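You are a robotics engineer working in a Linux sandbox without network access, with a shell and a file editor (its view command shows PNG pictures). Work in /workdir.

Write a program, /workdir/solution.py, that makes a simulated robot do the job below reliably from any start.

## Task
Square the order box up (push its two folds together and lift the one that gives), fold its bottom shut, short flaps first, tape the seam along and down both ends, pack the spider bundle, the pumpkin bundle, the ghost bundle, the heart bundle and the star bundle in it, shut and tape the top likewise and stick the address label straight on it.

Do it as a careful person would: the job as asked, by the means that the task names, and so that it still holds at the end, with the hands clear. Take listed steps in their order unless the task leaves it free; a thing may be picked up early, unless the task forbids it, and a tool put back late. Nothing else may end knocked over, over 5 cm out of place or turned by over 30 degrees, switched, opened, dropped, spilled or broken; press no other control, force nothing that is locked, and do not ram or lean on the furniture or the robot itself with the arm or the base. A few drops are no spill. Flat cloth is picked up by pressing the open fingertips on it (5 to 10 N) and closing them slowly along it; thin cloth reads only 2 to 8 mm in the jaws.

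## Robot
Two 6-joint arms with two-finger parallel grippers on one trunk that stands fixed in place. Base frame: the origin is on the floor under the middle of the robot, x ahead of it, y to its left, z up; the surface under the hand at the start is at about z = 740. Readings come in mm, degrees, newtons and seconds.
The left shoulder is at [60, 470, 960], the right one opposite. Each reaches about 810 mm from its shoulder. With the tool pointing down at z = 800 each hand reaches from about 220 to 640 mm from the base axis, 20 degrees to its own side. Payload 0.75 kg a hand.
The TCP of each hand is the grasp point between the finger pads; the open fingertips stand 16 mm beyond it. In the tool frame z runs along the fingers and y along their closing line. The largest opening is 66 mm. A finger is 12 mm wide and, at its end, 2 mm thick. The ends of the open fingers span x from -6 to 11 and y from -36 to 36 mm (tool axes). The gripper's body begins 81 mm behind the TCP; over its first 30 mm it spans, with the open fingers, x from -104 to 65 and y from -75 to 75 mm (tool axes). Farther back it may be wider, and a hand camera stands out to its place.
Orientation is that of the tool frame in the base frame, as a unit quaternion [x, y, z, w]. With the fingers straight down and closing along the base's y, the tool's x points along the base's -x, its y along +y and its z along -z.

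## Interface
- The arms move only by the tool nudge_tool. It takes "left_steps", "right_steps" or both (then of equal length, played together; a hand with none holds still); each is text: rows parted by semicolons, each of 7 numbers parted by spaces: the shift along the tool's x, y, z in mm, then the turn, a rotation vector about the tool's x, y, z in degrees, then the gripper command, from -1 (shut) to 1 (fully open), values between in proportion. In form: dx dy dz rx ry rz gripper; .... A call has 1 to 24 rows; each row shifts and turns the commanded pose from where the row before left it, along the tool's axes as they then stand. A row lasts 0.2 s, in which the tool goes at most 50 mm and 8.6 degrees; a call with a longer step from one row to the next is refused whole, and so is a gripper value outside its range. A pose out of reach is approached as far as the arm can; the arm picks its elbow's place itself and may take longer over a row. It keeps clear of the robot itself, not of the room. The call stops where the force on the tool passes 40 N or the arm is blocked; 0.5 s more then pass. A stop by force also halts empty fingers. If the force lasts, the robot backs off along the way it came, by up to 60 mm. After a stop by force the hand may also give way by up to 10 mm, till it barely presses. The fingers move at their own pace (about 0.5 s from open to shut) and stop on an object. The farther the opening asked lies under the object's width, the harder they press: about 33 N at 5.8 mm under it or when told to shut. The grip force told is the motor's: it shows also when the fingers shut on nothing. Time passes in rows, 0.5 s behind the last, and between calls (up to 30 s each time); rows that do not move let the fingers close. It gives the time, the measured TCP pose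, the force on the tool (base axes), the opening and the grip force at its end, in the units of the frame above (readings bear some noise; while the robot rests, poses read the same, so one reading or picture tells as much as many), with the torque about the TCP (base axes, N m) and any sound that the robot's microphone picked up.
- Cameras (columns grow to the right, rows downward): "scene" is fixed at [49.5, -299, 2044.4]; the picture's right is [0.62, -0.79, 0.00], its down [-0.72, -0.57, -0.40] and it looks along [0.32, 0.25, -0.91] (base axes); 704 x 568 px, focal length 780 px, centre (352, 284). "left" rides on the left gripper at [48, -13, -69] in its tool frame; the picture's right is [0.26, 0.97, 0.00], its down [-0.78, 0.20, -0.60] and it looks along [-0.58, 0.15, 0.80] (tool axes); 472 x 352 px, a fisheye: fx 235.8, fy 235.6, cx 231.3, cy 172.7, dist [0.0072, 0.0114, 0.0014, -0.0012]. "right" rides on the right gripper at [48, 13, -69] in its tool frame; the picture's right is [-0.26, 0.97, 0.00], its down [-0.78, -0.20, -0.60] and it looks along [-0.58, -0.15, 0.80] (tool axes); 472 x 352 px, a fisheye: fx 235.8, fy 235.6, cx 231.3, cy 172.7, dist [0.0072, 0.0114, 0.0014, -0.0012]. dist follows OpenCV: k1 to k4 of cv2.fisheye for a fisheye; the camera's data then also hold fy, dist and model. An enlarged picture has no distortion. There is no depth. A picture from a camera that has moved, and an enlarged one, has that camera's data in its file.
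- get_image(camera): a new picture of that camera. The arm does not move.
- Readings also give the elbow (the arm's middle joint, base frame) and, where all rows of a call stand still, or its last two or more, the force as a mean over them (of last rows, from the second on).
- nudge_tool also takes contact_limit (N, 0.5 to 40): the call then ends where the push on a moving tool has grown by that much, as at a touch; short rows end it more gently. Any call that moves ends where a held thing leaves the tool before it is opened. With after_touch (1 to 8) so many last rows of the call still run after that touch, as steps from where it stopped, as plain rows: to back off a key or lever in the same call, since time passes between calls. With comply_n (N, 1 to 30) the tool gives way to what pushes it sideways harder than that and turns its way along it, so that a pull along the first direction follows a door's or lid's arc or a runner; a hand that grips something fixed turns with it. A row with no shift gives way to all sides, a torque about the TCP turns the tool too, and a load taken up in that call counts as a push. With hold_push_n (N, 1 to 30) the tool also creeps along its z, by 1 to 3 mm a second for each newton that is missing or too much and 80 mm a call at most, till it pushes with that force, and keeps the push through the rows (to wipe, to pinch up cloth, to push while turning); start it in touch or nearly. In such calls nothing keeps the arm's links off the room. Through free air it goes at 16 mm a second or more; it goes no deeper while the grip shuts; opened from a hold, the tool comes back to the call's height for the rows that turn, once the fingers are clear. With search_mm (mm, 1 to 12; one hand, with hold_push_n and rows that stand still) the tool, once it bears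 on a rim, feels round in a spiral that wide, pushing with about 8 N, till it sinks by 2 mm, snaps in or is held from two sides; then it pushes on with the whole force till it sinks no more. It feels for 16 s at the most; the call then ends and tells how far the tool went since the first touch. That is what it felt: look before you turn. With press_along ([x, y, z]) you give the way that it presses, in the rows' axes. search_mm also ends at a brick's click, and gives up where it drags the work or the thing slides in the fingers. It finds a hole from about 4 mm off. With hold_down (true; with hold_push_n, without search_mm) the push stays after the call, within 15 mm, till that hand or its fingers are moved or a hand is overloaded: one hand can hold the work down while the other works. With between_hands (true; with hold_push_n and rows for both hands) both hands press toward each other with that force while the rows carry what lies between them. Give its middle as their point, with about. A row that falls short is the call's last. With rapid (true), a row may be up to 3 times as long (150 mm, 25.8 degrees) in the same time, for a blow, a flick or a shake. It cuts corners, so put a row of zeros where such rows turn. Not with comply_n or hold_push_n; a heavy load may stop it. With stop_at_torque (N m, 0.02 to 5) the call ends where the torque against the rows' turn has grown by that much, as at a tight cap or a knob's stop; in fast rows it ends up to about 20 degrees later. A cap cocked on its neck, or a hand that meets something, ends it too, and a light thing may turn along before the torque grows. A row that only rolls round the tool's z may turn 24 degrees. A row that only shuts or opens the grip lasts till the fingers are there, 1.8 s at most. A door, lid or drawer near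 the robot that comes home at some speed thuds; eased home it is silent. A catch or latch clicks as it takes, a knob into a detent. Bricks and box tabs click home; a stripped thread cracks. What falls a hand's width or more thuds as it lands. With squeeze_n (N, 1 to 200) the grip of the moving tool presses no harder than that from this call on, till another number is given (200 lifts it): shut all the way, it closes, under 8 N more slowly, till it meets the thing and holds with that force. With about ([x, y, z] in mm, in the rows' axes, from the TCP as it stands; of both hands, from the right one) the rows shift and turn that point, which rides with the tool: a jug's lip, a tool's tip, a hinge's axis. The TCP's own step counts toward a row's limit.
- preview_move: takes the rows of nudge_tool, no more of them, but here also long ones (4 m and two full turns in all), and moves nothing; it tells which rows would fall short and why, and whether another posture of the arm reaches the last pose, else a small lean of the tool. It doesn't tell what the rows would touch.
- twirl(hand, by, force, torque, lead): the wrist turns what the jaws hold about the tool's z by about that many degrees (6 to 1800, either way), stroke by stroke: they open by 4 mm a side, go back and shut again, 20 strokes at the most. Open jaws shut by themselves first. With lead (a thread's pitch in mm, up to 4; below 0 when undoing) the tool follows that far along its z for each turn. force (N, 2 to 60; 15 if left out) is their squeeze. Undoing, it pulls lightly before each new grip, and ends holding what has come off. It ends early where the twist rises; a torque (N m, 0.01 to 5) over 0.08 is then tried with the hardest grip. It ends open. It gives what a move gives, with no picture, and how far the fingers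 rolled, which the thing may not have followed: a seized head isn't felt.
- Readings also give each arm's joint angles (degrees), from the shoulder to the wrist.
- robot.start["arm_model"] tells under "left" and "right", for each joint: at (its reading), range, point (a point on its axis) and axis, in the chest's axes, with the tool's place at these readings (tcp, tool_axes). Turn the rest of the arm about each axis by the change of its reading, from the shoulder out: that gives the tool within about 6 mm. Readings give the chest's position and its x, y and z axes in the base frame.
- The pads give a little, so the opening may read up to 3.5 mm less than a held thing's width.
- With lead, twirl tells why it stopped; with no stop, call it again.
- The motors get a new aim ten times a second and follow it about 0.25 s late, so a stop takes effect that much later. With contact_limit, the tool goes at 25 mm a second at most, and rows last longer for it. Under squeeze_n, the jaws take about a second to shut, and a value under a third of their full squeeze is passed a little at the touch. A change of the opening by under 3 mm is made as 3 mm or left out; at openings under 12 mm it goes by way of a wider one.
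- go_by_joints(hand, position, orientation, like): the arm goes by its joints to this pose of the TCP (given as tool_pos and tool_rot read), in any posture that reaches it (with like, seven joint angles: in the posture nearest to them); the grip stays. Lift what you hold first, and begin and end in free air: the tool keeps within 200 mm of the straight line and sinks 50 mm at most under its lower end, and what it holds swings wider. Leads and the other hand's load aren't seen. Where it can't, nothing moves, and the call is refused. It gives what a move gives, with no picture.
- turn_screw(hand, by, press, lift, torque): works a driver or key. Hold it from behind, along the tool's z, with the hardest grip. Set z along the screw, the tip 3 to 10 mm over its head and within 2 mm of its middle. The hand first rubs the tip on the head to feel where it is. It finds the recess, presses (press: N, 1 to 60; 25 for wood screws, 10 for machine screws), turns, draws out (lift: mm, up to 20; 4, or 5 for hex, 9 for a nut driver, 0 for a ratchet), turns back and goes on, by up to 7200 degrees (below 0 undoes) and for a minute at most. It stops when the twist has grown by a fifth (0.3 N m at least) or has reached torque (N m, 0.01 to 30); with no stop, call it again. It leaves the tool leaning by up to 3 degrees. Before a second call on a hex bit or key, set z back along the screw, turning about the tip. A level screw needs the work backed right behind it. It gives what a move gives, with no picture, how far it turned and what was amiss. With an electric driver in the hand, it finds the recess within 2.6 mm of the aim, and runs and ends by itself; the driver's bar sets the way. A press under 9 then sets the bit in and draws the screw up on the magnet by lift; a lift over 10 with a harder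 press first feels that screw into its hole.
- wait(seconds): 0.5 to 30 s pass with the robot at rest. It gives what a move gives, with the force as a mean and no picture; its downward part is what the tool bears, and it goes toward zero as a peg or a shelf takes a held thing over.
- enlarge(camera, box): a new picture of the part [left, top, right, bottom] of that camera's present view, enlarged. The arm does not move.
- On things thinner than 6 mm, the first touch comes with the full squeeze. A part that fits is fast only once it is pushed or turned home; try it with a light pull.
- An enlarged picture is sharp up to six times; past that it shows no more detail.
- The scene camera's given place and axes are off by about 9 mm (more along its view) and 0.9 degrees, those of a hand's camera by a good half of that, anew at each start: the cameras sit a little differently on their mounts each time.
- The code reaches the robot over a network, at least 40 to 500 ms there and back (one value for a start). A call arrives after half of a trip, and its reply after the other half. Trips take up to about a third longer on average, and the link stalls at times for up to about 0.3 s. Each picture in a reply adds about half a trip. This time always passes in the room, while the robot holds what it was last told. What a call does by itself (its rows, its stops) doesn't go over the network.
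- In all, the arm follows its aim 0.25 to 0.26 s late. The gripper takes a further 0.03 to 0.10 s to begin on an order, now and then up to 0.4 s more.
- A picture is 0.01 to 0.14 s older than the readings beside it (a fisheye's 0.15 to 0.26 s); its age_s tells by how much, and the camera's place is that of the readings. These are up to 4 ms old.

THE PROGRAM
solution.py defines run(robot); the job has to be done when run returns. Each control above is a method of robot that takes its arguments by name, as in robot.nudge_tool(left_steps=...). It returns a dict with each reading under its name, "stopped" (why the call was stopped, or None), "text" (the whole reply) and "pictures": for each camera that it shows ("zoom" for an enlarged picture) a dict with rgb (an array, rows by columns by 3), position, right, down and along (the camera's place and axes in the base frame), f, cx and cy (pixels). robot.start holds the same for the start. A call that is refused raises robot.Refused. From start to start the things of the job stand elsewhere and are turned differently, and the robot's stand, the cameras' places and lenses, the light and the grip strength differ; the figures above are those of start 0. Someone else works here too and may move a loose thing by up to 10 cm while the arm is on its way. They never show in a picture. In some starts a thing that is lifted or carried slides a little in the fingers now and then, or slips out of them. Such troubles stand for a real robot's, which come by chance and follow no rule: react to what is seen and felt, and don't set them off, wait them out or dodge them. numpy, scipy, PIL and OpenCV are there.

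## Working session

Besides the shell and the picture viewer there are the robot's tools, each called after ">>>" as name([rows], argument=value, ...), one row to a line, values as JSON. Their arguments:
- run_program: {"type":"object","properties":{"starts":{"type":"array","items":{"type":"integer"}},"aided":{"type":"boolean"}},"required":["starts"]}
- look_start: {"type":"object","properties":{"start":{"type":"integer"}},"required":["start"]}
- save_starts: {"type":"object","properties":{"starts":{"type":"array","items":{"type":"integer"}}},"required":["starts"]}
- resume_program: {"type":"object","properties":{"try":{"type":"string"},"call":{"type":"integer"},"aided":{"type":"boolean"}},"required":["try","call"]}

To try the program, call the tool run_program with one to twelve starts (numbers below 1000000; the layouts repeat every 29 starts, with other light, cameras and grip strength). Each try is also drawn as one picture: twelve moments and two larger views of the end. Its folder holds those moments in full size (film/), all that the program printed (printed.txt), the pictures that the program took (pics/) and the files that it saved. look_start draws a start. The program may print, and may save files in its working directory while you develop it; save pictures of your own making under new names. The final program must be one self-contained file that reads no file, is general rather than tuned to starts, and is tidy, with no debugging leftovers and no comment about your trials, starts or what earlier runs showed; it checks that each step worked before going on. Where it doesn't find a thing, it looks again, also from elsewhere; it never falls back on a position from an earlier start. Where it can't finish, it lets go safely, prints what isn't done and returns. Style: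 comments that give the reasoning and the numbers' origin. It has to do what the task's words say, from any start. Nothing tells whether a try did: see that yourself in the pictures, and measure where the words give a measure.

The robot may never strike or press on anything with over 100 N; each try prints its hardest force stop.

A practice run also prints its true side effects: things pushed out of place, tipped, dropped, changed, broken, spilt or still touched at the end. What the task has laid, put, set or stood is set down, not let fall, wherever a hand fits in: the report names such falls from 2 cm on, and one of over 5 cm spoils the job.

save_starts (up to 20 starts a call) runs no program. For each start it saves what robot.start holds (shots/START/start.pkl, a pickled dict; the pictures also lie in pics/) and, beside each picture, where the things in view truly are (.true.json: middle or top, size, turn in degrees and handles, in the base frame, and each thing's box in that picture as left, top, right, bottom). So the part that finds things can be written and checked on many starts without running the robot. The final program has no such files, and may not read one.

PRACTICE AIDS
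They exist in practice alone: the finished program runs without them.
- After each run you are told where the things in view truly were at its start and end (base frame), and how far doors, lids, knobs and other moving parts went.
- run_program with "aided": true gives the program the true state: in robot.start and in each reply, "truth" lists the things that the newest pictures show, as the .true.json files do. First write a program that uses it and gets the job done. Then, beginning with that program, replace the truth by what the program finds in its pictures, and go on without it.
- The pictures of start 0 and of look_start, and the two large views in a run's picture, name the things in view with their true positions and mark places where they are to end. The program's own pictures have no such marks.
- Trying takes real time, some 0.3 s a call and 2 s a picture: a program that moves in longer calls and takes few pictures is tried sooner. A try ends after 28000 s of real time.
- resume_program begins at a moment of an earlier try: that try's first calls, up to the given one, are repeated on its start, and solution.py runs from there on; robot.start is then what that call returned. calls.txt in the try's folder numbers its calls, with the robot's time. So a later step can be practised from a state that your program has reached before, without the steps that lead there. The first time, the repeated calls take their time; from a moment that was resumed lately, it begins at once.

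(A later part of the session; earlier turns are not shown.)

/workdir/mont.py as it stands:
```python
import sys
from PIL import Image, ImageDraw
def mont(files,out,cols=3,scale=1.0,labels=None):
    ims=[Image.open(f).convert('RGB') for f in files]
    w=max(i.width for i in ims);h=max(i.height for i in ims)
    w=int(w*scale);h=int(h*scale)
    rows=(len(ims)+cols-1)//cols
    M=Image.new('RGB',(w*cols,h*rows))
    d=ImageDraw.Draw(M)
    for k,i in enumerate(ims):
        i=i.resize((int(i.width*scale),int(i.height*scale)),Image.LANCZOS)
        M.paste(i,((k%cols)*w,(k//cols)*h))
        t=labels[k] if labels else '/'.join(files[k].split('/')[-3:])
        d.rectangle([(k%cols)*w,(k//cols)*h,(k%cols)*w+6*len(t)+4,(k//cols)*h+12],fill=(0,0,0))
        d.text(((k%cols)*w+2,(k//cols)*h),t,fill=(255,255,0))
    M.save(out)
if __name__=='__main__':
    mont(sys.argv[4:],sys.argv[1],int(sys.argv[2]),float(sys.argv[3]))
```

```bash
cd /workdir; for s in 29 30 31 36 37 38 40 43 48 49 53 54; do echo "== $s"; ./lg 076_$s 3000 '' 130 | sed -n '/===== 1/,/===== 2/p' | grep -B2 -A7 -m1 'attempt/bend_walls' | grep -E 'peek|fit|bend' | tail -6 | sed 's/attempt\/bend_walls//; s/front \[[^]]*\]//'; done
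```

```text
== 29
161  r [337 -300 808] err [0.4 0.7 0.4] F [0 1 1] w 66
162  r [340 -273 806] err [-0.6 -2.2 0.3] F [-4 -6 2] w 66
163  r [358 -172 902] err [4.2 2.3 13. ] F [-6 -10 17] w 66
164 peek  yaw -98.0 tilt 1 b=103 l=77 r=77
165  r [358 -170 893] err [3.2 -5.9 2.6] F [-1 -12 20] w 66
166 peek  yaw -98.0 tilt 1 b=103 l=77 r=77
== 30
78  r [411 -335 803] err [-2.8 -0.1 0.6] F [1 0 1] w 66
79  r [418 -308 800] err [0.3 -2.2 -1.2] F [-5 -3 1] w 66
80  r [431 -207 888] err [2.4 -0.9 -1. ] F [-5 -5 3] w 66
81 peek  yaw -96.0 tilt 2 b=107 l=73 r=73
82  r [434 -202 899] err [4.7 -5.5 8.6] F [-8 -18 21] w 66
83 peek  yaw -95.0 tilt 5 b=108 l=72 r=72
== 31
79  r [346 -368 806] err [-2. 0.6 0. ] F [2 0 2] w 66
80  r [354 -341 804] err [1.5 -2. -0.7] F [-4 -3 0] w 66
81  r [367 -241 887] err [-0.4 1. -1.7] F [-4 -4 1] w 66
82 peek  yaw -99.0 tilt 2 b=107 l=73 r=73
83  r [372 -236 893] err [2.8 -3.2 3.1] F [-6 -18 17] w 66
84 peek  yaw -98.0 tilt 2 b=104 l=76 r=76
== 36
116  r [357 -474 872] err [-2.3 2.8 -0.4] F [4 -3 -2] w 66
118 fit r+s BAD 210 0.04 s4 [376.4 -228.2 -94. ] shear 25 [2. -3. -5. 2.] | true  yaw -111.0 tilt 5 b=128 l
118 the box does not look as it should; trying again ['attempt', 'bend_walls', 'see']
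== 37
76  r [401 -441 872] err [-0.1 -0.3 0.2] F [4 -2 -1] w 66
78 fit r+s ok 209 0.73 s15 [415. -196.1 -94. ] shear 46 [2. -2. -1. 1.] | true  yaw -94.0 tilt 9 b=143 l=37
79  r [402 -417 860] err [1.4 -8.5 4.6] F [-1 -16 22] w 65
80  r [405 -410 865] err [0. 0. 0.] F [-1 -1 2] w 66
== 38
128 fit r+s ok 208 0.95 s1 [386.6 -200.1 -89.9] shear 25 [2. 2. 2. 2.] | true  yaw -90.0 tilt 0 b=156 l=24 
129  r [386 -444 812] err [-0.9 1. 1.3] F [0 0 1] w 66
130  r [388 -416 808] err [1. -1.5 -0.1] F [2 -2 0] w 66
131  r [390 -322 890] err [3.2 -3. 1.8] F [0 -5 0] w 66
132 peek  yaw -89.0 tilt 5 b=112 l=68 r=68
133  r [396 -309 905] err [0. 0. 0.] F [2 -2 4] w 66
== 40
71  r [365 -246 874] err [1.9 -1.3 1.5] F [-4 -3 -1] w 66
73 fit r+s BAD 235 0.51 s14 [361.9 5.2 -89.8] shear 25 [-1. -0. 1. 1.] | true  yaw -92.0 tilt 9 b=144 l=36 r=
73 the box does not look as it should; trying again ['attempt', 'bend_walls', 'see']
== 43
76  r [426 -351 805] err [-0.1 0.7 0.6] F [2 0 2] w 66
77  r [428 -324 803] err [1.3 -2.1 0. ] F [-4 -3 1] w 66
78  r [434 -224 889] err [2.2 -0.7 -0.1] F [-4 -6 3] w 66
79 peek  yaw -92.0 tilt 3 b=108 l=72 r=72
80  r [436 -215 900] err [3.3 -1.7 9.7] F [-5 -14 19] w 66
81 peek  yaw -92.0 tilt 4 b=106 l=74 r=74
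== 48
85  r [340 -268 809] err [-1.3 -1.5 1. ] F [1 1 2] w 66
86  r [344 -241 804] err [1.4 -3.8 -2. ] F [-4 -8 4] w 66
87  r [357 -138 902] err [8.8 1.8 13.6] F [-3 -10 17] w 66
88 peek  yaw -93.0 tilt 0 b=103 l=77 r=77
89  r [357 -135 893] err [8.1 -5.2 3.1] F [1 -11 22] w 66
90 peek  yaw -93.0 tilt 1 b=103 l=77 r=77
== 49
85  r [342 -442 807] err [-3.4 1.8 -0.4] F [1 -1 2] w 66
86  r [356 -415 803] err [5.4 -1.2 -1.9] F [-3 -1 2] w 66
87  r [369 -316 889] err [5.2 0.7 0.1] F [-4 -5 2] w 66
88 peek  yaw -98.0 tilt 2 b=107 l=73 r=73
89  r [373 -312 895] err [6.8 -4. 4.9] F [-8 -22 22] w 66
90 peek  yaw -98.0 tilt 2 b=104 l=76 r=76
== 53
78  r [345 -391 804] err [-2.7 -0.2 -1.9] F [0 0 2] w 66
79  r [354 -365 805] err [1.9 -3.5 0.7] F [-5 -7 4] w 66
80  r [372 -264 901] err [5.8 0.8 12.1] F [-6 -9 18] w 66
81 peek  yaw -98.0 tilt 1 b=102 l=78 r=78
82  r [372 -261 893] err [4.6 -6.7 2.4] F [-1 -13 21] w 66
83 peek  yaw -98.0 tilt 1 b=102 l=78 r=78
== 54
116  r [336 -245 808] err [-2.8 0.5 -1.3] F [0 0 2] w 66
117  r [347 -217 807] err [0.4 -0.5 -0.4] F [-2 -3 1] w 66
118  r [374 -123 892] err [4.9 -0.2 3.5] F [-4 -8 4] w 66
119 peek  yaw -104.0 tilt 4 b=111 l=69 r=69
120  r [380 -116 908] err [8.2 -3.1 17.9] F [-10 -24 24] w 66
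121 peek  yaw -103.0 tilt 7 b=111 l=69 r=69
```

```bash
cd /workdir; ./lg 076_40 3000 '' 200 | awk '$1>=58 && $1<=80' | sed 's/attempt\///'; ./lg 076_37 3000 '' 200 | awk '$1>=68 && $1<=80' | sed 's/attempt\///'; python3 mont.py v/a.png 3 1 runs/076_start40/fit_073_r.jpg runs/076_start40/fit_073_s.jpg runs/076_start37/fit_078_r.jpg
```

```text
58 open_folds r [363 -256 745] err [3.9 -6.1 -1.7] F [-3 -10 5] w 0
59 open_folds l [362 116 739] err [3.2 -1.1 0.2] F [-4 16 10] w 0 | r [360 -255 745] err [0.6 -2.5 -1.6] F [2 -15 -2] w 0
60 open_folds l [363 116 740] err [3.7 -1.2 0.3] F [-4 23 10] w 0 | r [358 -254 746] err [-1.8 -1.6 -1.4] F [-1 -24 0] w 0
61 open_folds l [363 116 739] err [3.7 -1.1 0.3] F [-7 30 12] w 0 | r [358 -254 746] err [-2.1 -1.5 -0.8] F [1 -29 -1] w 0
62 open_folds l [364 115 740] err [5. -1.8 0.5] F [-4 23 9] w 0 | r [359 -252 772] err [-0.8 0.7 0.3] F [0 -21 -3] w 0
63 peek front [361. 2. 742.] yaw -91.0 tilt 0 b=168 l=12 r=12
64 open_folds l [364 115 740] err [5.5 -2.1 0.3] F [-3 23 7] w 0 | r [366 -237 817] err [6.1 10.2 10. ] F [-1 -18 4] w 0
65 peek front [363. 1. 742.] yaw -90.0 tilt 0 b=150 l=30 r=30
65 span [371.5 370.4 370.4 369. ] 10.3
66 fit s ok 184 0.94 s0 [361.9 5.2 -89.8] shear 31 [-1. -0. 1. 1.] | true front [363. 1. 742.] yaw -90.0 tilt 0 b=150 l=30 r=30
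68 open_folds l [365 114 740] err [0.9 -1.3 -0. ] F [-4 8 8] w 0 | r [364 -248 797] err [1.4 -1.9 1.2] F [1 -9 5] w 0
69 open_folds r [361 -270 795] err [-1.8 1.2 -0.8] F [4 2 -3] w 0
70 open_folds r [361 -271 863] err [-1.9 0.1 -2.9] F [0 0 -3] w 0
71 bend_walls r [365 -246 874] err [1.9 -1.3 1.5] F [-4 -3 -1] w 66
73 fit r+s BAD 235 0.51 s14 [361.9 5.2 -89.8] shear 25 [-1. -0. 1. 1.] | true front [369. -4. 759.] yaw -92.0 tilt 9 b=144 l=36 r=36
73 the box does not look as it should; trying again ['attempt', 'bend_walls', 'see']
74 again/back_off r [365 -245 875] err [0.5 0.8 1.3] F [-2 -1 -3] w 66
75 again/back_off r [364 -253 897] err [-0.4 -0.1 -0. ] F [-1 0 -4] w 66
76 again/back_off r [363 -253 928] err [-1.4 -0.2 -0.1] F [0 1 -3] w 66
77 again/back_off l [366 109 740] err [0.6 -2. 0.1] F [-4 3 4] w 0
78 again/back_off l [367 122 760] err [2.1 1.6 -2. ] F [2 -4 -3] w 0
79 again/back_off l [367 121 927] err [1.6 0.6 -0.5] F [0 0 -2] w 0
80 find_box/park l [271 663 1004] err [0.8 3.1 3.5] F [3 3 2] w 66
68 peek front [415. -190. 742.] yaw -92.0 tilt 0 b=165 l=15 r=15
69 open_folds l [415 -78 739] err [4.2 -0.4 0.2] F [-5 26 10] w 0 | r [403 -432 819] err [-3.4 9.3 8.7] F [-1 -15 4] w 0
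70 peek front [415. -192. 742.] yaw -92.0 tilt 0 b=149 l=31 r=31
70 span [374.9 373.8 373.8 371.5] 10.4
71 fit s ok 173 0.92 s1 [410.2 -191.5 -92.1] shear 32 [1. -1. -1. 1.] | true front [415. -192. 742.] yaw -92.0 tilt 0 b=149 l=31 r=31
73 open_folds l [416 -79 740] err [1.1 -1.6 0.2] F [-4 8 7] w 0 | r [401 -444 800] err [-0.4 -1.4 1.2] F [3 -8 4] w 0
74 open_folds r [401 -467 799] err [1.3 0.3 0.7] F [-4 2 0] w 0
75 open_folds r [401 -467 868] err [0.7 -0.2 -0.7] F [-1 1 -4] w 0
76 bend_walls r [401 -441 872] err [-0.1 -0.3 0.2] F [4 -2 -1] w 66
78 fit r+s ok 209 0.73 s15 [415. -196.1 -94. ] shear 46 [2. -2. -1. 1.] | true front [420. -195. 759.] yaw -94.0 tilt 9 b=143 l=37 r=37
79 bend_walls r [402 -417 860] err [1.4 -8.5 4.6] F [-1 -16 22] w 65
80 STOP stopped in row 3 (right hand): the force on the tool passed its limit at 49 N (the readings are from after the stop); the commanded pose is now the me
80 bend_walls r [405 -410 865] err [0. 0. 0.] F [-1 -1 2] w 66
80 stopped in row 3 (right hand): the force on the tool passed its limit at 49 N (the readings are from after the stop); the commanded pose is now the measured one; trying again ['attempt', 'bend_wall
```

View /workdir/v/a.png

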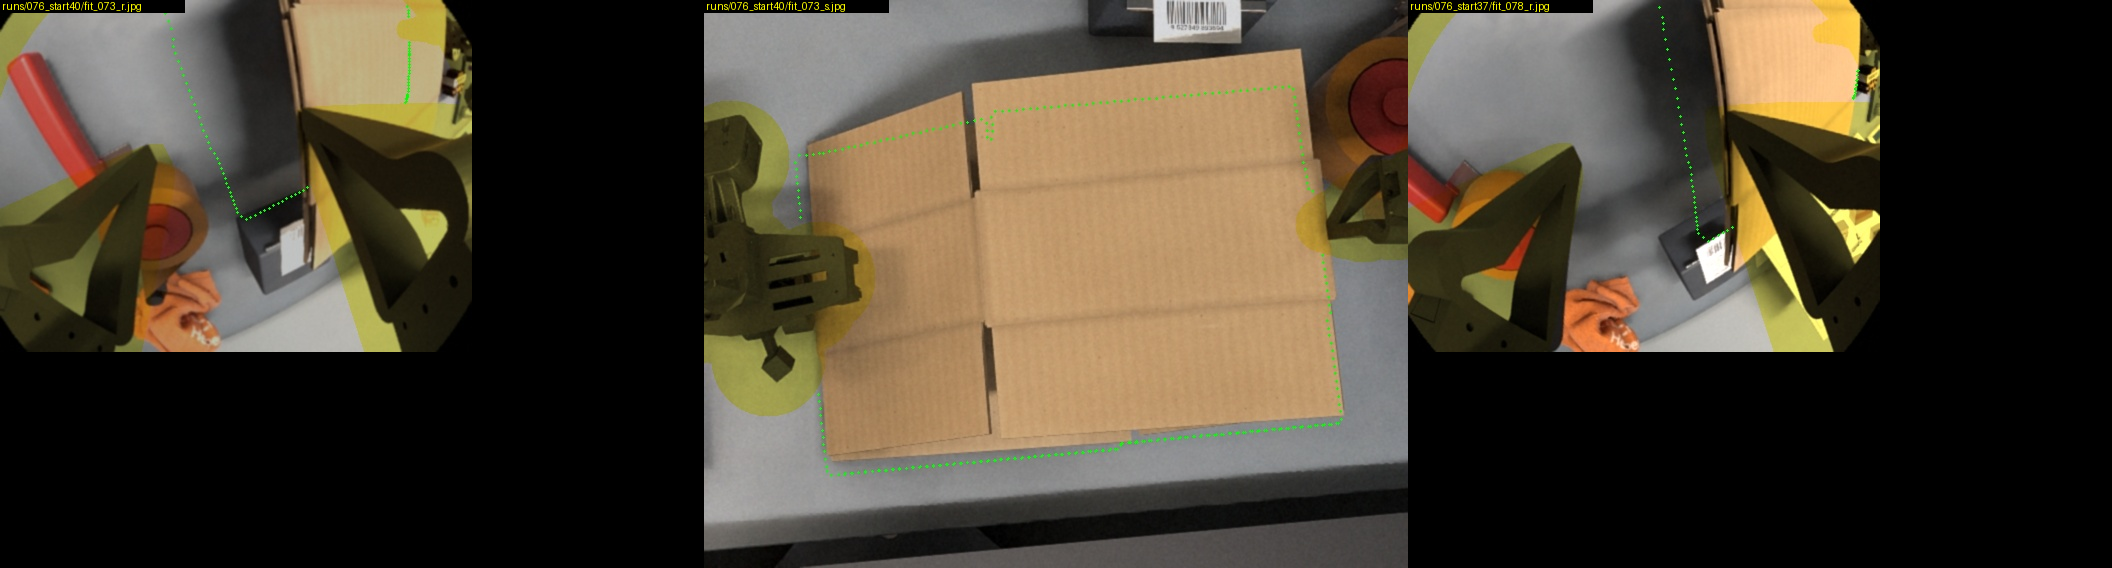

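```bash
cd /workdir; ls; wc -l src/*
```

```text
__pycache__
build.sh
dev
lg
mock
mont.py
pics
rl
runs
shots
solution.py
src
src_070
src_073
src_074
src_075
start0
v
   216 src/1_base.py
   435 src/2_vision.py
   286 src/3_motion.py
   141 src/4_things.py
   242 src/5_poses.py
   157 src/6_look.py
   210 src/7_plan.py
   815 src/8_job.py
  2502 total
```

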